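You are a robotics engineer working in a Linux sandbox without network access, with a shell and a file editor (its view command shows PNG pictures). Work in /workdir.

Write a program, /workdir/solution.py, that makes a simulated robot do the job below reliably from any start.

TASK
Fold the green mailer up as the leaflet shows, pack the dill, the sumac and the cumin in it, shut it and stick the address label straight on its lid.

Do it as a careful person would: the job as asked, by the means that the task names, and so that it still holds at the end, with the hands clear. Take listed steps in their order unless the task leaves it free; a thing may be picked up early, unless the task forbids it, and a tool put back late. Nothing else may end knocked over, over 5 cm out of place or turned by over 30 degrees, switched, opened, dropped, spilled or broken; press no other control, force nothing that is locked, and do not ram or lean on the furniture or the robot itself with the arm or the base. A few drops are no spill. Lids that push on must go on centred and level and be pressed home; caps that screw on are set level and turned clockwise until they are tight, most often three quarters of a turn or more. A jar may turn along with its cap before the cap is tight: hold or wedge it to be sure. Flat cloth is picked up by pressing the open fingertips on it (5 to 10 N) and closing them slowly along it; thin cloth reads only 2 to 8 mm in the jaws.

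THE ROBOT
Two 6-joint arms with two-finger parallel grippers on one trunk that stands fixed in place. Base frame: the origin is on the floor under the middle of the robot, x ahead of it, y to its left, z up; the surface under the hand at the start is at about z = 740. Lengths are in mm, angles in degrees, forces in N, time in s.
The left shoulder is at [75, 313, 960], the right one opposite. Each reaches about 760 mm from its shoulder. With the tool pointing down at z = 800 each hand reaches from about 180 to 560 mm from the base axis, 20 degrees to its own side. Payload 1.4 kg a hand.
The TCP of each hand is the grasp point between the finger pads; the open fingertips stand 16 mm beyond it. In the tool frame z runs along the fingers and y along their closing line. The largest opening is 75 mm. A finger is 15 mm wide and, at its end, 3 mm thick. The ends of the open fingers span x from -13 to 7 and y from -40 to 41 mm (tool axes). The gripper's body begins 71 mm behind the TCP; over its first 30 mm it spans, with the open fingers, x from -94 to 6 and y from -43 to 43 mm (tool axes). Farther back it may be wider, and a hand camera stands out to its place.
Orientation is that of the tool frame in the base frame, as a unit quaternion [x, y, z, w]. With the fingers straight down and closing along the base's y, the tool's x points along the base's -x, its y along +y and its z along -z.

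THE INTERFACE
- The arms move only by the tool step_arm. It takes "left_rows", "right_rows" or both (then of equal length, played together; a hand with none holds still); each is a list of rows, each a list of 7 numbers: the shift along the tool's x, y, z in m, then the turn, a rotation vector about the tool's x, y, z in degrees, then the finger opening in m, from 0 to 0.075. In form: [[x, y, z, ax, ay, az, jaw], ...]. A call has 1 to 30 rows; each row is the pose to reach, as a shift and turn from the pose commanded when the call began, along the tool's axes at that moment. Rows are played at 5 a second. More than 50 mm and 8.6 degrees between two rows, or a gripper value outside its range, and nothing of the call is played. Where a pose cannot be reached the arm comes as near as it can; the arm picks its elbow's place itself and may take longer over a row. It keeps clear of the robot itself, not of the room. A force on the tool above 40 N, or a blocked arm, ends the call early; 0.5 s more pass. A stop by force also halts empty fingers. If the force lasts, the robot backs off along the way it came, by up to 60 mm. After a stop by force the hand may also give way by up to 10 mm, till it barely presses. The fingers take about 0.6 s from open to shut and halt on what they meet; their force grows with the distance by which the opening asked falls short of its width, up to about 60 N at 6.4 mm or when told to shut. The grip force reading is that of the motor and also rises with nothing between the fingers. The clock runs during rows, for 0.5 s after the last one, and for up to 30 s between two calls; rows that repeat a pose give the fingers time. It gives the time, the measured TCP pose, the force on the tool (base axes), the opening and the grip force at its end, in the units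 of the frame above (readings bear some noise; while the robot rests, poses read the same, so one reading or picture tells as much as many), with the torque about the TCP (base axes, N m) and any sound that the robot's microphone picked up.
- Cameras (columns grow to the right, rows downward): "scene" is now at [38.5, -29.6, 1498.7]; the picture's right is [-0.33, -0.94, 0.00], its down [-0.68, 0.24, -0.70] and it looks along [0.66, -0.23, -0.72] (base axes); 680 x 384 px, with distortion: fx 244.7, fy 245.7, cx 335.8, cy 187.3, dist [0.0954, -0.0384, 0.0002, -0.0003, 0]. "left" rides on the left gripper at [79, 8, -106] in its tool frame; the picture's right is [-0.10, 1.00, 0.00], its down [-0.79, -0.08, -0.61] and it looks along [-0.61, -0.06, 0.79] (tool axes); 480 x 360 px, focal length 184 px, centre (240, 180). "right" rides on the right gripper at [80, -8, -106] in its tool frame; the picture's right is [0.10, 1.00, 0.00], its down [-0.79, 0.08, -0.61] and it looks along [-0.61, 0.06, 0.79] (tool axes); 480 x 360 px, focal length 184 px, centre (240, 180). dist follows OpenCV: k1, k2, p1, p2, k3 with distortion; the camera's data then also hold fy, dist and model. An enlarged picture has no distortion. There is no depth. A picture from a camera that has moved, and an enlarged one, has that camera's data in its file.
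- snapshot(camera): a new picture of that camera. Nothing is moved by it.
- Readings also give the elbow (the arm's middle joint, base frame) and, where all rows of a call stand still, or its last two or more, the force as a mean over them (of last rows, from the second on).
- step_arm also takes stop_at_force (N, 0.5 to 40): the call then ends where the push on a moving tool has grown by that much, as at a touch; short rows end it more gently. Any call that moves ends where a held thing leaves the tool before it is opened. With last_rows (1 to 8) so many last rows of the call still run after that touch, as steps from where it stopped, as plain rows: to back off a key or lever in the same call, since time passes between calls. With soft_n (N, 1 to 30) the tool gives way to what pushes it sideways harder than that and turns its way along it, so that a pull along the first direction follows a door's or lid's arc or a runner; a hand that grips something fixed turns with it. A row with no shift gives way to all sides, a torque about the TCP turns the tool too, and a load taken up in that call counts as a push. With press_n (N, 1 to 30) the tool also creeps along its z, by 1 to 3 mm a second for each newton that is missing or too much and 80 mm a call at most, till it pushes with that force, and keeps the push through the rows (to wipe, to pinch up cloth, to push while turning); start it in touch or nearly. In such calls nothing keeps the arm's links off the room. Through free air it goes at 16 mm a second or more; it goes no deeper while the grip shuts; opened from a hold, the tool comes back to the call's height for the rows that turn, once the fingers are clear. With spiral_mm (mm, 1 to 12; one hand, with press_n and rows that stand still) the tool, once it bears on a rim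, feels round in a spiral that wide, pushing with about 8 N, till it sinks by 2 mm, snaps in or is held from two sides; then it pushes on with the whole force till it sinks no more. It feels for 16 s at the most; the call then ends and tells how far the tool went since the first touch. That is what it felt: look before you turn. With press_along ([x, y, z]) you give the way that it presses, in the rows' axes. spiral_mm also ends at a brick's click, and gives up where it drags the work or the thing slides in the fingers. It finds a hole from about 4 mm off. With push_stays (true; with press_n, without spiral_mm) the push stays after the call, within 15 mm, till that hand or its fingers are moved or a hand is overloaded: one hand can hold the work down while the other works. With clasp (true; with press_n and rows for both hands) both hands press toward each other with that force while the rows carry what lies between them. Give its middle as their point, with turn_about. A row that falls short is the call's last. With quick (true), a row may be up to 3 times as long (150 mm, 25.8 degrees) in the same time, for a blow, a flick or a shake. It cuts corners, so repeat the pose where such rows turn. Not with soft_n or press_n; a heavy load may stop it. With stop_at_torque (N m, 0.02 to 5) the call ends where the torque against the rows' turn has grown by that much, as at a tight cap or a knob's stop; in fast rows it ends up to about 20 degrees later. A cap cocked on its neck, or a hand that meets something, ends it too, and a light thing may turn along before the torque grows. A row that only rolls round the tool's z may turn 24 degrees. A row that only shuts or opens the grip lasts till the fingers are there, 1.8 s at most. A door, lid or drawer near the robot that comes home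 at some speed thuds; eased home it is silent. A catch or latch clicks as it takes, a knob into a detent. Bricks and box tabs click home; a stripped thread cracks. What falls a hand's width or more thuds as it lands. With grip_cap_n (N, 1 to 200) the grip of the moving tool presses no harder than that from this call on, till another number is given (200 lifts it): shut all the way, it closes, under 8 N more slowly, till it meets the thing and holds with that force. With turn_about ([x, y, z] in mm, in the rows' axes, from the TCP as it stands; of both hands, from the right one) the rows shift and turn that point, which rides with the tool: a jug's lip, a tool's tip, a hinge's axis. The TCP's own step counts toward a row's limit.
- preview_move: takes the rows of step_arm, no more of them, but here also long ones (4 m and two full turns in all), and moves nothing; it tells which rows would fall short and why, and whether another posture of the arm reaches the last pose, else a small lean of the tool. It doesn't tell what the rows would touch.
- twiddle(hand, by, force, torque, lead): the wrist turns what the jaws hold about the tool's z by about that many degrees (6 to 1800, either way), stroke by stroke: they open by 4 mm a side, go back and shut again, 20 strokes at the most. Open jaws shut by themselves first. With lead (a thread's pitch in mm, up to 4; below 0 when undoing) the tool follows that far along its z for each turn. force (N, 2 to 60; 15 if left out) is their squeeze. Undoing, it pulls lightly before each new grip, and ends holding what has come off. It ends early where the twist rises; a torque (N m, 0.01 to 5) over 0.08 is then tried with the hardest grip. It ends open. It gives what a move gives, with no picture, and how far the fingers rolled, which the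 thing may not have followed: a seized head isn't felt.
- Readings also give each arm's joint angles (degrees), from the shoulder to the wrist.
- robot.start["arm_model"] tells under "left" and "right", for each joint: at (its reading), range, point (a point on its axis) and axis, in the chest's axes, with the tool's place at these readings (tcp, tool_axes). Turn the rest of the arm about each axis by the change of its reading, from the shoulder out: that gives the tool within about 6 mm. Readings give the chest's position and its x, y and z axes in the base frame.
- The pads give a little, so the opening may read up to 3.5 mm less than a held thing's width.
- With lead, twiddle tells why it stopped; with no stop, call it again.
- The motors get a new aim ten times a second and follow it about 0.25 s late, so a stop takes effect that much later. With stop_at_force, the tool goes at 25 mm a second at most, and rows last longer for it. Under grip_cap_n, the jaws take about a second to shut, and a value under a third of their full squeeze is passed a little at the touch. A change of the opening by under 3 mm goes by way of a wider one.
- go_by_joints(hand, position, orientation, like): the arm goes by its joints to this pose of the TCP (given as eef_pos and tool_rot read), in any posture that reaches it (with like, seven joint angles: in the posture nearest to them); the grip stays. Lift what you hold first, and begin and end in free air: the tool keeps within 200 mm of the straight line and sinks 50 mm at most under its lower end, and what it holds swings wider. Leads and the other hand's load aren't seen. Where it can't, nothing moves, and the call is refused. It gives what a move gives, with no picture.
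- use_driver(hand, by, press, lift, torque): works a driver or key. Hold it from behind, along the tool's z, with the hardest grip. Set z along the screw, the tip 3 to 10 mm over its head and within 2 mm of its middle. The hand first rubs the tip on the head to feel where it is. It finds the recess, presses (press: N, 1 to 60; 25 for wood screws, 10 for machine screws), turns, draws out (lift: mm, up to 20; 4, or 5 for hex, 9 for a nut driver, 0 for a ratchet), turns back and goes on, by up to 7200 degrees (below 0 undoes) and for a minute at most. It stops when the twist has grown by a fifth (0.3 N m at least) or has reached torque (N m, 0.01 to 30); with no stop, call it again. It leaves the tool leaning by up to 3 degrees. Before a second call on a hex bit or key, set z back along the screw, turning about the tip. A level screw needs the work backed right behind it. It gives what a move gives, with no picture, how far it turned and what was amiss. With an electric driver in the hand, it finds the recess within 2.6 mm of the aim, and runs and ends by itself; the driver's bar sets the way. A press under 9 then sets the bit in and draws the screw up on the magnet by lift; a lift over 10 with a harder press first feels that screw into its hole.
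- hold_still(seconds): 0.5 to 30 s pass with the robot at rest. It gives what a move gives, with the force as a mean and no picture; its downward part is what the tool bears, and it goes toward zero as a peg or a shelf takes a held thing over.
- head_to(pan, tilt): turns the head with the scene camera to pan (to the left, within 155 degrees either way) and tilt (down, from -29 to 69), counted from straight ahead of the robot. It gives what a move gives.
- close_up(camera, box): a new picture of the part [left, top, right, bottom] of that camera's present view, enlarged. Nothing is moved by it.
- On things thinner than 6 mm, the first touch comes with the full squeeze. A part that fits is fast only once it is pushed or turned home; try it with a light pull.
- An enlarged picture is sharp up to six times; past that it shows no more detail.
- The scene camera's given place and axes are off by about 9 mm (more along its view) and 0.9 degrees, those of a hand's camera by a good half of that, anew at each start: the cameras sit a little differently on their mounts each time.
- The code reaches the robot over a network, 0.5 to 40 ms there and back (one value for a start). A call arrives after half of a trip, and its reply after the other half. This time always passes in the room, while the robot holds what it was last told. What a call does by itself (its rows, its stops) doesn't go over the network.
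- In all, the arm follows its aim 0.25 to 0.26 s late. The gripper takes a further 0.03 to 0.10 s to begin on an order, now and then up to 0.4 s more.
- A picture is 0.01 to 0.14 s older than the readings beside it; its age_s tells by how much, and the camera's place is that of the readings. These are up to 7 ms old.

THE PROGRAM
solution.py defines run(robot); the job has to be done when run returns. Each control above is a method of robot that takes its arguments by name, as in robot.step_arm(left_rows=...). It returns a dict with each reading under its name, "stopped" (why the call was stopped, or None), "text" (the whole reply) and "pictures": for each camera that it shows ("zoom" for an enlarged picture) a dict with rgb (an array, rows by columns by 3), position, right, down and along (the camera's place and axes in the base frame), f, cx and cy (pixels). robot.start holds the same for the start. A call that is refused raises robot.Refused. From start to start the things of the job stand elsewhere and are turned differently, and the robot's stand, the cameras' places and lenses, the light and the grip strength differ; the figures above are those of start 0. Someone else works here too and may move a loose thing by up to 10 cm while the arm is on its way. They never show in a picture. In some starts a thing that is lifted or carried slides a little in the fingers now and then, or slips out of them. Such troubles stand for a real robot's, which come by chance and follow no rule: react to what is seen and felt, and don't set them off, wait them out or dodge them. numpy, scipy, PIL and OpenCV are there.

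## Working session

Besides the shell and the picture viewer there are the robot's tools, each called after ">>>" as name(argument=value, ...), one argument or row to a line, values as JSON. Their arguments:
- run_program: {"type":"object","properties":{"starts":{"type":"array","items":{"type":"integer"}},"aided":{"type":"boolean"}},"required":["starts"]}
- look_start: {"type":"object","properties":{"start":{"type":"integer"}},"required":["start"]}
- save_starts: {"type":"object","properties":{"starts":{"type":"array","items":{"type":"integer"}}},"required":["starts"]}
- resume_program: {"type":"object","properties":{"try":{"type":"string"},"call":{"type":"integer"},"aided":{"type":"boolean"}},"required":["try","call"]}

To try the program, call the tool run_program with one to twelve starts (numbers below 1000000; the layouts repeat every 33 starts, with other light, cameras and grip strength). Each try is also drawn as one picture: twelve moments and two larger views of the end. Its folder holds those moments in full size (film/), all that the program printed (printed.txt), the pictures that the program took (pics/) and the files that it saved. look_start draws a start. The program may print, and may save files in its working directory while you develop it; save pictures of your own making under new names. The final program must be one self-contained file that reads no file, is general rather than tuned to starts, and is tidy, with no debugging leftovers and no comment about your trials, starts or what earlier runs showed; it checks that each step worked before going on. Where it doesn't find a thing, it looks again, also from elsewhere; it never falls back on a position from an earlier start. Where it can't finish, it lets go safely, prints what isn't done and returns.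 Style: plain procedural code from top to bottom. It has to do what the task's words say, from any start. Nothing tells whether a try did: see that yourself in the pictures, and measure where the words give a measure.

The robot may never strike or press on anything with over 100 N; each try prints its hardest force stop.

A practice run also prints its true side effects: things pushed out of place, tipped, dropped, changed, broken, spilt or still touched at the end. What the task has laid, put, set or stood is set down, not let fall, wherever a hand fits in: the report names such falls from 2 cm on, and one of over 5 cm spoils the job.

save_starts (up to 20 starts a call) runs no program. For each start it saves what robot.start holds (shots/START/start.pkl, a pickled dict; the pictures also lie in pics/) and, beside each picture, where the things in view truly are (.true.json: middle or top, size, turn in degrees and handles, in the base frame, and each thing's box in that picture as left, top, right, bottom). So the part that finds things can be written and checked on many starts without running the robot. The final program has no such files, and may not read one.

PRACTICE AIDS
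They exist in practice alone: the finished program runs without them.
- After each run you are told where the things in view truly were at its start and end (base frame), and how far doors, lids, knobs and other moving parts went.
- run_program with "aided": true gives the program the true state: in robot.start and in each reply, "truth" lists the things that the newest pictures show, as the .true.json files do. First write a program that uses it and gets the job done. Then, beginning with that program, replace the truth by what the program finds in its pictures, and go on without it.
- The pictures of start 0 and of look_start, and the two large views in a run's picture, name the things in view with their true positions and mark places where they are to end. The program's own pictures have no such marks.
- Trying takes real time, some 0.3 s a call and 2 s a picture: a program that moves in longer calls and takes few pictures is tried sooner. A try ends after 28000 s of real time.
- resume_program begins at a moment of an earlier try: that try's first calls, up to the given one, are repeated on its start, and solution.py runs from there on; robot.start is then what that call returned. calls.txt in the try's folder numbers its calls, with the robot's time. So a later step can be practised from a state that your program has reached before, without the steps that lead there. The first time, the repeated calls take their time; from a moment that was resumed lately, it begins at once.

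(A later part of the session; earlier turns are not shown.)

>>> run_program(
  starts=[27,19,18,3,7,13,29,24,12],
  aided=true,
)

```text
start 27: the program ran to its end; ended at 141 s after 102 calls; force stops 0; side effects: parcel lid is still touched; picture: runs/060_start27/film.png
truly, at the start (base frame, mm): green mailer middle [412.0, 40.0, 741.0], turned -95.0 degrees; dill middle [583.0, 469.0, 759.0], turned 109.0 degrees; green mailer inside top [416.0, 40.0, 743.0], turned -95.0 degrees; sumac middle [503.0, 441.0, 759.0], turned 109.0 degrees; cumin middle [422.0, 414.0, 759.0], turned 109.0 degrees; address label middle [474.0, -328.0, 815.0], turned -94.0 degrees; label feeder middle [521.0, -331.0, 777.0], turned -94.0 degrees; green mailer right inner wall middle [397.0, -138.0, 741.0], turned to 0.0 degrees (shut 90.0, open 0.0); green mailer right wall top middle [399.0, -109.0, 741.0], turned to -0.0 degrees (shut 90.0, open 0.0); white parcel board middle [503.0, 441.0, 744.0], turned 109.0 degrees; green mailer right outer wall middle [402.0, -79.0, 741.0], turned to -0.0 degrees (shut 90.0, open 0.0); green mailer right front ear middle [332.0, -63.0, 741.0], turned to -0.0 degrees (shut 90.0, open 0.0); green mailer right back ear middle [474.0, -75.0, 741.0], turned to 0.0 degrees (shut 90.0, open 0.0)
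truly, at the end (base frame, mm): green mailer middle [362.0, 20.0, 742.0], turned -88.0 degrees; green mailer inside top [366.0, 20.0, 743.0], turned -88.0 degrees; cumin middle [422.0, 414.0, 759.0], turned 109.0 degrees; green mailer lid middle [506.0, 24.0, 741.0], turned to 0.0 degrees (shut 90.0, open 0.0); green mailer back wall middle [435.0, 22.0, 741.0], turned to 0.0 degrees (shut 90.0, open 0.0); green mailer left lid wing middle [503.0, 125.0, 742.0], turned to 1.0 degrees (shut 90.0, open 0.0); green mailer tuck flap middle [574.0, 26.0, 742.0], turned to 0.9 degrees (shut 90.0, open 0.0); green mailer left back ear middle [430.0, 132.0, 742.0], turned to 0.1 degrees (shut 90.0, open 0.0); green mailer front wall middle [289.0, 18.0, 742.0], turned to 0.0 degrees (shut 90.0, open 0.0); green mailer right front ear middle [293.0, -92.0, 742.0], turned to 1.1 degrees (shut 90.0, open 0.0); green mailer right lid wing middle [509.0, -77.0, 742.0], turned to 0.6 degrees (shut 90.0, open 0.0); green mailer right outer wall middle [365.0, -100.0, 742.0], turned to -0.0 degrees (shut 90.0, open 0.0); green mailer right back ear middle [436.0, -88.0, 742.0], turned to 0.7 degrees (shut 90.0, open 0.0); green mailer left outer wall middle [358.0, 140.0, 742.0], turned to 0.0 degrees (shut 90.0, open 0.0); green mailer right wall top middle [366.0, -130.0, 742.0], turned to 4.1 degrees (shut 90.0, open 0.0); green mailer left wall top middle [357.0, 169.0, 742.0], turned to 0.6 degrees (shut 90.0, open 0.0)
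truly, parts that move: green mailer right inner wall turns from 90 (shut) to 0 (open) degrees: 0 at the start, 0 to 16 on the way, 4.2 at the end; green mailer right wall top turns from 90 (shut) to 0 (open) degrees: -0 at the start, -0 to 15.9 on the way, 4.1 at the end; green mailer right outer wall turns from 90 (shut) to 0 (open) degrees: -0 at the start, -0.1 to 13.2 on the way, -0 at the end; green mailer right front ear turns from 90 (shut) to 0 (open) degrees: -0 at the start, -0 to 1.4 on the way, 1.1 at the end; green mailer right back ear turns from 90 (shut) to 0 (open) degrees: 0 at the start, 0 to 0.7 on the way, 0.7 at the end; green mailer left inner wall turns from 90 (shut) to 0 (open) degrees: -0 at the start, -0 to 0.2 on the way, 0.2 at the end; green mailer left wall top turns from 90 (shut) to 0 (open) degrees: -0 at the start, -0 to 0.6 on the way, 0.6 at the end; green mailer left front ear turns from 90 (shut) to 0 (open) degrees: -0 at the start, -0 to 0.2 on the way, 0.2 at the end

start 19: the program ran to its end; ended at 715 s after 611 calls; force stops 0; side effects: none; picture: runs/060_start19/film.png
truly, at the start (base frame, mm): green mailer middle [365.0, -44.0, 741.0], turned -89.0 degrees; dill middle [336.0, 478.0, 759.0], turned -147.0 degrees; green mailer inside top [369.0, -44.0, 743.0], turned -89.0 degrees; sumac middle [382.0, 406.0, 759.0], turned -147.0 degrees; cumin middle [429.0, 335.0, 759.0], turned -147.0 degrees; address label middle [399.0, -329.0, 815.0], turned -109.0 degrees; green mailer front wall middle [293.0, -44.0, 741.0], turned to 0.0 degrees (shut 90.0, open 0.0); green mailer left front ear middle [293.0, 65.0, 741.0], turned to -0.0 degrees (shut 90.0, open 0.0); green mailer left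 outer wall middle [364.0, 76.0, 741.0], turned to -0.0 degrees (shut 90.0, open 0.0); green mailer right front ear middle [295.0, -154.0, 741.0], turned to -0.0 degrees (shut 90.0, open 0.0); green mailer left wall top middle [364.0, 106.0, 741.0], turned to -0.0 degrees (shut 90.0, open 0.0); green mailer back wall middle [439.0, -43.0, 741.0], turned to -0.0 degrees (shut 90.0, open 0.0); green mailer left inner wall middle [364.0, 135.0, 741.0], turned to -0.0 degrees (shut 90.0, open 0.0); green mailer left back ear middle [436.0, 67.0, 741.0], turned to 0.0 degrees (shut 90.0, open 0.0); green mailer right outer wall middle [367.0, -164.0, 741.0], turned to -0.0 degrees (shut 90.0, open 0.0); green mailer right wall top middle [367.0, -194.0, 741.0], turned to -0.0 degrees (shut 90.0, open 0.0)
truly, at the end (base frame, mm): green mailer middle [408.0, 33.0, 741.0], turned -91.0 degrees; green mailer inside top [412.0, 33.0, 743.0], turned -91.0 degrees; address label middle [410.0, 12.0, 794.0], turned -91.0 degrees; white parcel board middle [385.0, 403.0, 744.0], turned -147.0 degrees; label feeder middle [445.0, -345.0, 777.0], turned -109.0 degrees; green mailer left wall top middle [409.0, 123.0, 795.0], turned to 79.8 degrees (shut 90.0, open 0.0); green mailer left front ear middle [382.0, 124.0, 767.0], turned to 89.4 degrees (shut 90.0, open 0.0); green mailer left outer wall middle [409.0, 127.0, 768.0], turned to 89.6 degrees (shut 90.0, open 0.0); green mailer left inner wall middle [409.0, 119.0, 770.0], turned to 99.3 degrees (shut 90.0, open 0.0); green mailer left lid wing middle [410.0, 115.0, 773.0], turned to 88.8 degrees (shut 90.0, open 0.0); green mailer left back ear middle [435.0, 123.0, 766.0], turned to 89.4 degrees (shut 90.0, open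 0.0); green mailer right wall top middle [406.0, -57.0, 795.0], turned to 80.6 degrees (shut 90.0, open 0.0); green mailer right front ear middle [379.0, -57.0, 767.0], turned to 89.4 degrees (shut 90.0, open 0.0); green mailer right outer wall middle [406.0, -60.0, 768.0], turned to 89.5 degrees (shut 90.0, open 0.0); green mailer right inner wall middle [407.0, -53.0, 770.0], turned to 98.5 degrees (shut 90.0, open 0.0); green mailer right lid wing middle [408.0, -49.0, 773.0], turned to 88.8 degrees (shut 90.0, open 0.0)
truly, parts that move: green mailer front wall turns from 90 (shut) to 0 (open) degrees: 0 at the start, -1.5 to 136.3 on the way, 88.9 at the end; green mailer left front ear turns from 90 (shut) to 0 (open) degrees: -0 at the start, -3.5 to 163.8 on the way, 89.4 at the end; green mailer left outer wall turns from 90 (shut) to 0 (open) degrees: -0 at the start, -0.3 to 90.4 on the way, 89.6 at the end; green mailer right front ear turns from 90 (shut) to 0 (open) degrees: -0 at the start, -3.5 to 166.4 on the way, 89.4 at the end; green mailer left wall top turns from 90 (shut) to 0 (open) degrees: -0 at the start, -0 to 91.4 on the way, 79.8 at the end; green mailer back wall turns from 90 (shut) to 0 (open) degrees: -0 at the start, -0 to 91.5 on the way, 91.4 at the end; green mailer left inner wall turns from 90 (shut) to 0 (open) degrees: -0 at the start, -0.3 to 107.3 on the way, 99.3 at the end; green mailer left back ear turns from 90 (shut) to 0 (open) degrees: 0 at the start, -1.1 to 152.7 on the way, 89.4 at the end

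start 18: the program ran to its end; ended at 132 s after 90 calls; force stops 0; side effects: parcel flap is still touched; picture: runs/060_start18/film.png
truly, at the start (base frame, mm): green mailer middle [470.0, -54.0, 741.0], turned -122.0 degrees; dill middle [479.0, 249.0, 759.0], turned 15.0 degrees; green mailer inside top [473.0, -57.0, 743.0], turned -122.0 degrees; sumac middle [456.0, 330.0, 759.0], turned 15.0 degrees; cumin middle [434.0, 412.0, 759.0], turned 15.0 degrees; address label middle [458.0, -417.0, 815.0], turned -54.0 degrees; green mailer left front ear middle [467.0, 77.0, 741.0], turned to -0.0 degrees (shut 90.0, open 0.0); green mailer front wall middle [408.0, -16.0, 741.0], turned to 0.0 degrees (shut 90.0, open 0.0); white parcel board middle [456.0, 330.0, 744.0], turned 15.0 degrees; green mailer left outer wall middle [533.0, 47.0, 741.0], turned to -0.0 degrees (shut 90.0, open 0.0); green mailer left wall top middle [549.0, 73.0, 741.0], turned to -0.0 degrees (shut 90.0, open 0.0); green mailer left inner wall middle [564.0, 97.0, 741.0], turned to -0.0 degrees (shut 90.0, open 0.0); label feeder middle [497.0, -389.0, 777.0], turned -54.0 degrees; green mailer right front ear middle [351.0, -110.0, 741.0], turned to -0.0 degrees (shut 90.0, open 0.0); green mailer left back ear middle [588.0, 1.0, 741.0], turned to 0.0 degrees (shut 90.0, open 0.0); green mailer right inner wall middle [375.0, -206.0, 741.0], turned to 0.0 degrees (shut 90.0, open 0.0)
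truly, at the end (base frame, mm): green mailer middle [228.0, -23.0, 78.0], turned -94.0 degrees; address label middle [458.0, -417.0, 815.0], turned -54.0 degrees; label feeder middle [497.0, -389.0, 777.0], turned -54.0 degrees; parcel leaflet middle [822.0, -100.0, 873.0], turned -87.0 degrees
truly, parts that move: green mailer left front ear turns from 90 (shut) to 0 (open) degrees: -0 at the start, -0.1 to 0.1 on the way, -0.1 at the end; green mailer front wall turns from 90 (shut) to 0 (open) degrees: 0 at the start, 0 to 0.1 on the way, 0 at the end; green mailer left outer wall turns from 90 (shut) to 0 (open) degrees: -0 at the start, -1.3 to -0 on the way, -1.2 at the end; green mailer left wall top turns from 90 (shut) to 0 (open) degrees: -0 at the start, -0.3 to 0.3 on the way, -0.3 at the end; green mailer left inner wall turns from 90 (shut) to 0 (open) degrees: -0 at the start, -0.4 to -0 on the way, -0.4 at the end; green mailer right front ear turns from 90 (shut) to 0 (open) degrees: -0 at the start, -0 to 0.1 on the way, 0 at the end; green mailer left back ear turns from 90 (shut) to 0 (open) degrees: 0 at the start, 0 to 0.2 on the way, 0.2 at the end; green mailer right inner wall turns from 90 (shut) to 0 (open) degrees: 0 at the start, 0 to 15.4 on the way, 1.9 at the end

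start 3: the program ran to its end; ended at 405 s after 325 calls; force stops 0; side effects: none; picture: runs/060_start3/film.png
truly, at the start (base frame, mm): green mailer middle [336.0, 95.0, 741.0], turned -74.0 degrees; dill middle [396.0, 424.0, 759.0], turned -106.0 degrees; green mailer inside top [340.0, 96.0, 743.0], turned -74.0 degrees; sumac middle [478.0, 401.0, 759.0], turned -106.0 degrees; cumin middle [560.0, 378.0, 759.0], turned -106.0 degrees; address label middle [379.0, -282.0, 815.0], turned -56.0 degrees; green mailer right front ear middle [299.0, -31.0, 741.0], turned to -0.0 degrees (shut 90.0, open 0.0); green mailer front wall middle [267.0, 74.0, 741.0], turned to 0.0 degrees (shut 90.0, open 0.0); green mailer left inner wall middle [286.0, 266.0, 741.0], turned to -0.0 degrees (shut 90.0, open 0.0); green mailer right outer wall middle [370.0, -20.0, 741.0], turned to -0.0 degrees (shut 90.0, open 0.0); green mailer left wall top middle [294.0, 239.0, 741.0], turned to -0.0 degrees (shut 90.0, open 0.0); green mailer right wall top middle [378.0, -49.0, 741.0], turned to -0.0 degrees (shut 90.0, open 0.0); green mailer right inner wall middle [387.0, -77.0, 741.0], turned to 0.0 degrees (shut 90.0, open 0.0); green mailer left outer wall middle [303.0, 210.0, 741.0], turned to -0.0 degrees (shut 90.0, open 0.0); green mailer left back ear middle [374.0, 220.0, 741.0], turned to 0.0 degrees (shut 90.0, open 0.0); green mailer right back ear middle [436.0, 10.0, 741.0], turned to 0.0 degrees (shut 90.0, open 0.0)
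truly, at the end (base frame, mm): green mailer middle [422.0, 26.0, 741.0], turned -90.0 degrees; green mailer left front ear middle [394.0, 116.0, 767.0], turned to 89.3 degrees (shut 90.0, open 0.0); green mailer left outer wall middle [422.0, 119.0, 768.0], turned to 89.5 degrees (shut 90.0, open 0.0); green mailer left inner wall middle [422.0, 112.0, 770.0], turned to 97.2 degrees (shut 90.0, open 0.0); green mailer left wall top middle [422.0, 116.0, 795.0], turned to 81.9 degrees (shut 90.0, open 0.0); green mailer left back ear middle [451.0, 116.0, 768.0], turned to 89.3 degrees (shut 90.0, open 0.0); green mailer front wall middle [374.0, 26.0, 768.0], turned to 88.1 degrees (shut 90.0, open 0.0); green mailer right front ear middle [395.0, -64.0, 767.0], turned to 89.3 degrees (shut 90.0, open 0.0); green mailer left lid wing middle [477.0, 127.0, 839.0], turned to 1.1 degrees (shut 90.0, open 0.0); green mailer right wall top middle [422.0, -65.0, 795.0], turned to 81.4 degrees (shut 90.0, open 0.0); green mailer right inner wall middle [422.0, -61.0, 770.0], turned to 97.8 degrees (shut 90.0, open 0.0); green mailer back wall middle [471.0, 26.0, 768.0], turned to 84.4 degrees (shut 90.0, open 0.0); green mailer right outer wall middle [422.0, -68.0, 768.0], turned to 89.5 degrees (shut 90.0, open 0.0); green mailer lid middle [477.0, 26.0, 839.0], turned to 0.6 degrees (shut 90.0, open 0.0); green mailer right lid wing middle [482.0, -75.0, 839.0], turned to -12.4 degrees (shut 90.0, open 0.0); green mailer tuck flap middle [483.0, 26.0, 907.0], turned to 0.3 degrees (shut 90.0, open 0.0)
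truly, parts that move: green mailer right front ear turns from 90 (shut) to 0 (open) degrees: -0 at the start, -4.5 to 156.9 on the way, 89.3 at the end; green mailer front wall turns from 90 (shut) to 0 (open) degrees: 0 at the start, -1.6 to 136.8 on the way, 88.1 at the end; green mailer left inner wall turns from 90 (shut) to 0 (open) degrees: -0 at the start, -0 to 107.4 on the way, 97.2 at the end; green mailer right outer wall turns from 90 (shut) to 0 (open) degrees: -0 at the start, -0.4 to 90.4 on the way, 89.5 at the end; green mailer left wall top turns from 90 (shut) to 0 (open) degrees: -0 at the start, -0 to 95 on the way, 81.9 at the end; green mailer right wall top turns from 90 (shut) to 0 (open) degrees: -0 at the start, -1.2 to 95.2 on the way, 81.4 at the end; green mailer right inner wall turns from 90 (shut) to 0 (open) degrees: 0 at the start, 0 to 107.9 on the way, 97.8 at the end; green mailer left outer wall turns from 90 (shut) to 0 (open) degrees: -0 at the start, -0.1 to 90.5 on the way, 89.5 at the end

start 7: the program ran to its end; ended at 142 s after 103 calls; force stops 0; side effects: parcel lid is still touched; picture: runs/060_start7/film.png
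truly, at the start (base frame, mm): green mailer middle [402.0, -9.0, 741.0], turned -94.0 degrees; dill middle [488.0, 413.0, 759.0], turned 138.0 degrees; green mailer inside top [406.0, -10.0, 743.0], turned -94.0 degrees; sumac middle [431.0, 349.0, 759.0], turned 138.0 degrees; cumin middle [375.0, 286.0, 759.0], turned 138.0 degrees; address label middle [459.0, -262.0, 815.0], turned -124.0 degrees; white parcel board middle [431.0, 349.0, 744.0], turned 138.0 degrees; green mailer left inner wall middle [416.0, 169.0, 741.0], turned to -0.0 degrees (shut 90.0, open 0.0); green mailer left wall top middle [413.0, 140.0, 741.0], turned to -0.0 degrees (shut 90.0, open 0.0); green mailer left front ear middle [339.0, 106.0, 741.0], turned to -0.0 degrees (shut 90.0, open 0.0); label feeder middle [499.0, -289.0, 777.0], turned -124.0 degrees; green mailer left outer wall middle [411.0, 110.0, 741.0], turned to -0.0 degrees (shut 90.0, open 0.0); green mailer right inner wall middle [388.0, -188.0, 741.0], turned to 0.0 degrees (shut 90.0, open 0.0); green mailer left back ear middle [481.0, 94.0, 741.0], turned to 0.0 degrees (shut 90.0, open 0.0); green mailer right wall top middle [390.0, -159.0, 741.0], turned to -0.0 degrees (shut 90.0, open 0.0); green mailer right front ear middle [322.0, -113.0, 741.0], turned to -0.0 degrees (shut 90.0, open 0.0)
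truly, at the end (base frame, mm): green mailer middle [367.0, 0.0, 742.0], turned -88.0 degrees; green mailer inside top [371.0, 0.0, 743.0], turned -88.0 degrees; cumin middle [375.0, 286.0, 759.0], turned 138.0 degrees; address label middle [459.0, -262.0, 815.0], turned -124.0 degrees; green mailer lid middle [511.0, 4.0, 741.0], turned to 0.0 degrees (shut 90.0, open 0.0); green mailer back wall middle [440.0, 2.0, 741.0], turned to 0.0 degrees (shut 90.0, open 0.0); green mailer left lid wing middle [508.0, 105.0, 742.0], turned to 1.0 degrees (shut 90.0, open 0.0); green mailer tuck flap middle [579.0, 6.0, 742.0], turned to 1.0 degrees (shut 90.0, open 0.0); green mailer left back ear middle [435.0, 112.0, 742.0], turned to 0.1 degrees (shut 90.0, open 0.0); green mailer front wall middle [294.0, -3.0, 742.0], turned to 0.2 degrees (shut 90.0, open 0.0); green mailer right front ear middle [299.0, -112.0, 742.0], turned to 1.1 degrees (shut 90.0, open 0.0); green mailer right lid wing middle [515.0, -97.0, 742.0], turned to 1.2 degrees (shut 90.0, open 0.0); green mailer right outer wall middle [371.0, -120.0, 742.0], turned to -0.0 degrees (shut 90.0, open 0.0); green mailer right back ear middle [442.0, -108.0, 742.0], turned to 0.9 degrees (shut 90.0, open 0.0); green mailer left outer wall middle [363.0, 120.0, 742.0], turned to 0.0 degrees (shut 90.0, open 0.0); green mailer right wall top middle [372.0, -150.0, 742.0], turned to 4.3 degrees (shut 90.0, open 0.0)
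truly, parts that move: green mailer left inner wall turns from 90 (shut) to 0 (open) degrees: -0 at the start, -0 to -0 on the way, -0 at the end; green mailer left wall top turns from 90 (shut) to 0 (open) degrees: -0 at the start, -0 to 0.6 on the way, 0.6 at the end; green mailer left front ear turns from 90 (shut) to 0 (open) degrees: -0 at the start, -0 to 0.1 on the way, 0.1 at the end; green mailer left outer wall turns from 90 (shut) to 0 (open) degrees: -0 at the start, -0.2 to -0 on the way, 0 at the end; green mailer right inner wall turns from 90 (shut) to 0 (open) degrees: 0 at the start, 0 to 16.1 on the way, 4.4 at the end; green mailer left back ear turns from 90 (shut) to 0 (open) degrees: 0 at the start, -0.1 to 0.1 on the way, 0.1 at the end; green mailer right wall top turns from 90 (shut) to 0 (open) degrees: -0 at the start, -0 to 16 on the way, 4.3 at the end; green mailer right front ear turns from 90 (shut) to 0 (open) degrees: -0 at the start, -0 to 1.4 on the way, 1.1 at the end

start 13: the program ran to its end; ended at 139 s after 93 calls; force stops 0; side effects: parcel on the floor; parcel lid is still touched; picture: runs/060_start13/film.png
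truly, at the start (base frame, mm): green mailer middle [477.0, -70.0, 741.0], turned -75.0 degrees; dill middle [552.0, 459.0, 759.0], turned -123.0 degrees; green mailer inside top [481.0, -69.0, 743.0], turned -75.0 degrees; sumac middle [623.0, 413.0, 759.0], turned -123.0 degrees; cumin middle [694.0, 366.0, 759.0], turned -123.0 degrees; address label middle [605.0, -382.0, 815.0], turned -55.0 degrees; green mailer left front ear middle [379.0, 17.0, 741.0], turned to -0.0 degrees (shut 90.0, open 0.0); green mailer front wall middle [407.0, -89.0, 741.0], turned to 0.0 degrees (shut 90.0, open 0.0); green mailer left outer wall middle [446.0, 46.0, 741.0], turned to -0.0 degrees (shut 90.0, open 0.0); green mailer left wall top middle [438.0, 75.0, 741.0], turned to -0.0 degrees (shut 90.0, open 0.0); green mailer left inner wall middle [430.0, 103.0, 741.0], turned to -0.0 degrees (shut 90.0, open 0.0); green mailer right front ear middle [437.0, -195.0, 741.0], turned to -0.0 degrees (shut 90.0, open 0.0); green mailer left back ear middle [517.0, 55.0, 741.0], turned to 0.0 degrees (shut 90.0, open 0.0); green mailer back wall middle [548.0, -51.0, 741.0], turned to -0.0 degrees (shut 90.0, open 0.0); green mailer right outer wall middle [508.0, -186.0, 741.0], turned to -0.0 degrees (shut 90.0, open 0.0); green mailer right wall top middle [516.0, -215.0, 741.0], turned to -0.0 degrees (shut 90.0, open 0.0)
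truly, at the end (base frame, mm): green mailer middle [301.0, 58.0, 47.0], turned -89.0 degrees; sumac middle [623.0, 413.0, 759.0], turned -123.0 degrees; cumin middle [694.0, 366.0, 759.0], turned -123.0 degrees; address label middle [605.0, -382.0, 815.0], turned -55.0 degrees; label feeder middle [644.0, -354.0, 777.0], turned -55.0 degrees; white parcel board middle [623.0, 413.0, 744.0], turned -123.0 degrees; parcel leaflet middle [847.0, -11.0, 873.0], turned -87.0 degrees
truly, parts that move: green mailer left front ear turns from 90 (shut) to 0 (open) degrees: -0 at the start, -0 to 0.1 on the way, 0.1 at the end; green mailer front wall turns from 90 (shut) to 0 (open) degrees: 0 at the start, 0 to 0.1 on the way, 0.1 at the end; green mailer left outer wall turns from 90 (shut) to 0 (open) degrees: -0 at the start, -0.1 to -0 on the way, 0 at the end; green mailer left wall top turns from 90 (shut) to 0 (open) degrees: -0 at the start, -0 to 0.5 on the way, 0.5 at the end; green mailer left inner wall turns from 90 (shut) to 0 (open) degrees: -0 at the start, -0 to -0 on the way, -0 at the end; green mailer right front ear turns from 90 (shut) to 0 (open) degrees: -0 at the start, -0 to 0.1 on the way, 0.1 at the end; green mailer left back ear turns from 90 (shut) to 0 (open) degrees: 0 at the start, 0 to 0 on the way, 0 at the end; green mailer back wall turns from 90 (shut) to 0 (open) degrees: -0 at the start, -0.4 to 1.4 on the way, 1.4 at the end

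start 29: the program ran to its end; ended at 131 s after 90 calls; force stops 0; side effects: parcel on the floor; parcel flap is still touched; picture: runs/060_start29/film.png
truly, at the start (base frame, mm): green mailer middle [489.0, -116.0, 741.0], turned -79.0 degrees; dill middle [466.0, 304.0, 759.0], turned -129.0 degrees; green mailer inside top [493.0, -115.0, 743.0], turned -79.0 degrees; sumac middle [532.0, 251.0, 759.0], turned -129.0 degrees; cumin middle [599.0, 198.0, 759.0], turned -129.0 degrees; address label middle [617.0, -435.0, 815.0], turned -53.0 degrees; green mailer front wall middle [418.0, -130.0, 741.0], turned to 0.0 degrees (shut 90.0, open 0.0); green mailer right front ear middle [441.0, -237.0, 741.0], turned to -0.0 degrees (shut 90.0, open 0.0); green mailer left front ear middle [398.0, -22.0, 741.0], turned to -0.0 degrees (shut 90.0, open 0.0); green mailer right outer wall middle [513.0, -233.0, 741.0], turned to -0.0 degrees (shut 90.0, open 0.0); green mailer right wall top middle [519.0, -263.0, 741.0], turned to -0.0 degrees (shut 90.0, open 0.0); green mailer right inner wall middle [525.0, -291.0, 741.0], turned to 0.0 degrees (shut 90.0, open 0.0); green mailer left outer wall middle [466.0, 2.0, 741.0], turned to -0.0 degrees (shut 90.0, open 0.0); green mailer back wall middle [561.0, -101.0, 741.0], turned to -0.0 degrees (shut 90.0, open 0.0); green mailer right back ear middle [581.0, -209.0, 741.0], turned to 0.0 degrees (shut 90.0, open 0.0); green mailer left wall top middle [460.0, 31.0, 741.0], turned to -0.0 degrees (shut 90.0, open 0.0)
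truly, at the end (base frame, mm): green mailer middle [325.0, -38.0, 45.0], turned -103.0 degrees; cumin middle [599.0, 198.0, 759.0], turned -129.0 degrees; address label middle [617.0, -435.0, 815.0], turned -53.0 degrees; white parcel board middle [532.0, 251.0, 744.0], turned -129.0 degrees; label feeder middle [656.0, -406.0, 777.0], turned -53.0 degrees
truly, parts that move: green mailer front wall turns from 90 (shut) to 0 (open) degrees: 0 at the start, 0 to 0.1 on the way, 0.1 at the end; green mailer right front ear turns from 90 (shut) to 0 (open) degrees: -0 at the start, -0 to 0.1 on the way, 0.1 at the end; green mailer left front ear turns from 90 (shut) to 0 (open) degrees: -0 at the start, -0 to 0.1 on the way, 0.1 at the end; green mailer right outer wall turns from 90 (shut) to 0 (open) degrees: -0 at the start, -2.2 to 13.1 on the way, -2.2 at the end; green mailer right wall top turns from 90 (shut) to 0 (open) degrees: -0 at the start, -0 to 15.7 on the way, 0.2 at the end; green mailer right inner wall turns from 90 (shut) to 0 (open) degrees: 0 at the start, 0 to 15.6 on the way, 1.5 at the end; green mailer left outer wall turns from 90 (shut) to 0 (open) degrees: -0 at the start, -0.1 to -0 on the way, -0.1 at the end; green mailer back wall turns from 90 (shut) to 0 (open) degrees: -0 at the start, -0.3 to 3.4 on the way, 0.1 at the end

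start 24: the program ran to its end; ended at 486 s after 430 calls; force stops 0; side effects: parcel lid is still touched; parcel flap is still touched; parcel left dust is still touched; picture: runs/060_start24/film.png
truly, at the start (base frame, mm): green mailer middle [351.0, -79.0, 741.0], turned -71.0 degrees; dill middle [586.0, 331.0, 759.0], turned 87.0 degrees; green mailer inside top [355.0, -78.0, 743.0], turned -71.0 degrees; sumac middle [501.0, 335.0, 759.0], turned 87.0 degrees; cumin middle [416.0, 339.0, 759.0], turned 87.0 degrees; address label middle [344.0, -428.0, 815.0], turned -62.0 degrees; green mailer front wall middle [282.0, -103.0, 741.0], turned to 0.0 degrees (shut 90.0, open 0.0); green mailer left front ear middle [247.0, 1.0, 741.0], turned to -0.0 degrees (shut 90.0, open 0.0); green mailer left outer wall middle [311.0, 34.0, 741.0], turned to -0.0 degrees (shut 90.0, open 0.0); green mailer left wall top middle [301.0, 63.0, 741.0], turned to -0.0 degrees (shut 90.0, open 0.0); green mailer right front ear middle [320.0, -206.0, 741.0], turned to -0.0 degrees (shut 90.0, open 0.0); green mailer back wall middle [420.0, -55.0, 741.0], turned to -0.0 degrees (shut 90.0, open 0.0); green mailer left inner wall middle [292.0, 90.0, 741.0], turned to -0.0 degrees (shut 90.0, open 0.0); green mailer left back ear middle [382.0, 48.0, 741.0], turned to 0.0 degrees (shut 90.0, open 0.0); green mailer right outer wall middle [391.0, -192.0, 741.0], turned to -0.0 degrees (shut 90.0, open 0.0); green mailer right wall top middle [401.0, -220.0, 741.0], turned to -0.0 degrees (shut 90.0, open 0.0)
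truly, at the end (base frame, mm): green mailer middle [407.0, 17.0, 741.0], turned -87.0 degrees; dill middle [418.0, -39.0, 754.0], turned 29.0 degrees; green mailer inside top [411.0, 17.0, 743.0], turned -87.0 degrees; sumac middle [414.0, 12.0, 754.0], turned 28.0 degrees; cumin middle [486.0, 305.0, 759.0], turned 89.0 degrees; green mailer tuck flap middle [411.0, 17.0, 888.0], turned to 62.8 degrees (shut 90.0, open 0.0); green mailer left lid wing middle [436.0, 119.0, 838.0], turned to 0.8 degrees (shut 90.0, open 0.0); green mailer left wall top middle [402.0, 107.0, 795.0], turned to 82.1 degrees (shut 90.0, open 0.0); green mailer left back ear middle [428.0, 108.0, 766.0], turned to 89.4 degrees (shut 90.0, open 0.0); green mailer lid middle [443.0, 19.0, 838.0], turned to 11.1 degrees (shut 90.0, open 0.0); green mailer left inner wall middle [402.0, 103.0, 770.0], turned to 97.1 degrees (shut 90.0, open 0.0); green mailer left outer wall middle [402.0, 110.0, 768.0], turned to 89.5 degrees (shut 90.0, open 0.0); green mailer left front ear middle [374.0, 105.0, 768.0], turned to 89.3 degrees (shut 90.0, open 0.0); green mailer back wall middle [453.0, 19.0, 768.0], turned to 91.5 degrees (shut 90.0, open 0.0); green mailer front wall middle [359.0, 14.0, 768.0], turned to 86.7 degrees (shut 90.0, open 0.0); green mailer right lid wing middle [451.0, -82.0, 839.0], turned to -8.3 degrees (shut 90.0, open 0.0)
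truly, parts that move: green mailer front wall turns from 90 (shut) to 0 (open) degrees: 0 at the start, -1.7 to 135.9 on the way, 86.7 at the end; green mailer left front ear turns from 90 (shut) to 0 (open) degrees: -0 at the start, -2.8 to 167.2 on the way, 89.3 at the end; green mailer left outer wall turns from 90 (shut) to 0 (open) degrees: -0 at the start, -0.1 to 90.5 on the way, 89.5 at the end; green mailer left wall top turns from 90 (shut) to 0 (open) degrees: -0 at the start, -0 to 98.4 on the way, 82.1 at the end; green mailer right front ear turns from 90 (shut) to 0 (open) degrees: -0 at the start, -2.8 to 167 on the way, 89.3 at the end; green mailer back wall turns from 90 (shut) to 0 (open) degrees: -0 at the start, -0 to 91.5 on the way, 91.5 at the end; green mailer left inner wall turns from 90 (shut) to 0 (open) degrees: -0 at the start, -0 to 108.6 on the way, 97.1 at the end; green mailer left back ear turns from 90 (shut) to 0 (open) degrees: 0 at the start, -1.1 to 151.4 on the way, 89.4 at the end

start 12: the program ran to its end; ended at 224 s after 155 calls; force stops 1, the hardest at 40 N; side effects: parcel board l was pushed out of place; parcel front is still touched; picture: runs/060_start12/film.png
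truly, at the start (base frame, mm): green mailer middle [463.0, 112.0, 741.0], turned -87.0 degrees; dill middle [460.0, 458.0, 759.0], turned -126.0 degrees; green mailer inside top [467.0, 113.0, 743.0], turned -87.0 degrees; sumac middle [530.0, 408.0, 759.0], turned -126.0 degrees; cumin middle [599.0, 359.0, 759.0], turned -126.0 degrees; address label middle [460.0, -213.0, 815.0], turned -82.0 degrees; label feeder middle [507.0, -206.0, 777.0], turned -82.0 degrees; green mailer right inner wall middle [472.0, -66.0, 741.0], turned to 0.0 degrees (shut 90.0, open 0.0); green mailer right wall top middle [471.0, -37.0, 741.0], turned to -0.0 degrees (shut 90.0, open 0.0); green mailer right front ear middle [397.0, -1.0, 741.0], turned to -0.0 degrees (shut 90.0, open 0.0); green mailer left inner wall middle [454.0, 291.0, 741.0], turned to -0.0 degrees (shut 90.0, open 0.0); white parcel board middle [530.0, 408.0, 744.0], turned -126.0 degrees
truly, at the end (base frame, mm): green mailer middle [378.0, 73.0, 742.0], turned -88.0 degrees; green mailer inside top [382.0, 74.0, 743.0], turned -88.0 degrees; sumac middle [559.0, 309.0, 759.0], turned -126.0 degrees; cumin middle [661.0, 255.0, 759.0], turned -127.0 degrees; green mailer right front ear middle [330.0, -38.0, 766.0], turned to -1.2 degrees (shut 90.0, open 0.0); green mailer left back ear middle [446.0, 186.0, 742.0], turned to 0.2 degrees (shut 90.0, open 0.0); green mailer left wall top middle [373.0, 223.0, 742.0], turned to 0.3 degrees (shut 90.0, open 0.0); green mailer left inner wall middle [372.0, 252.0, 742.0], turned to -0.0 degrees (shut 90.0, open 0.0); green mailer left outer wall middle [374.0, 193.0, 742.0], turned to -0.0 degrees (shut 90.0, open 0.0); green mailer front wall middle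 [327.0, 72.0, 767.0], turned to 79.7 degrees (shut 90.0, open 0.0); green mailer right outer wall middle [382.0, -47.0, 742.0], turned to 0.2 degrees (shut 90.0, open 0.0); green mailer right wall top middle [383.0, -76.0, 742.0], turned to 2.3 degrees (shut 90.0, open 0.0); green mailer left lid wing middle [519.0, 179.0, 742.0], turned to 1.0 degrees (shut 90.0, open 0.0); green mailer left front ear middle [323.0, 181.0, 766.0], turned to -1.2 degrees (shut 90.0, open 0.0); green mailer right inner wall middle [384.0, -105.0, 744.0], turned to 2.0 degrees (shut 90.0, open 0.0); green mailer right back ear middle [453.0, -34.0, 742.0], turned to 1.1 degrees (shut 90.0, open 0.0)
truly, parts that move: green mailer right inner wall turns from 90 (shut) to 0 (open) degrees: 0 at the start, 0 to 15.6 on the way, 2 at the end; green mailer right wall top turns from 90 (shut) to 0 (open) degrees: -0 at the start, -0 to 15.8 on the way, 2.3 at the end; green mailer right front ear turns from 90 (shut) to 0 (open) degrees: -0 at the start, -1.3 to 0.1 on the way, -1.2 at the end; green mailer left inner wall turns from 90 (shut) to 0 (open) degrees: -0 at the start, -0.4 to -0 on the way, -0 at the end; green mailer left front ear turns from 90 (shut) to 0 (open) degrees: -0 at the start, -1.3 to 0.1 on the way, -1.2 at the end; green mailer left wall top turns from 90 (shut) to 0 (open) degrees: -0 at the start, -0.2 to 0.4 on the way, 0.3 at the end; green mailer left outer wall turns from 90 (shut) to 0 (open) degrees: -0 at the start, -3.2 to 0.4 on the way, -0 at the end; green mailer left back ear turns from 90 (shut) to 0 (open) degrees: 0 at the start, -0.3 to 0.2 on the way, 0.2 at the end
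```

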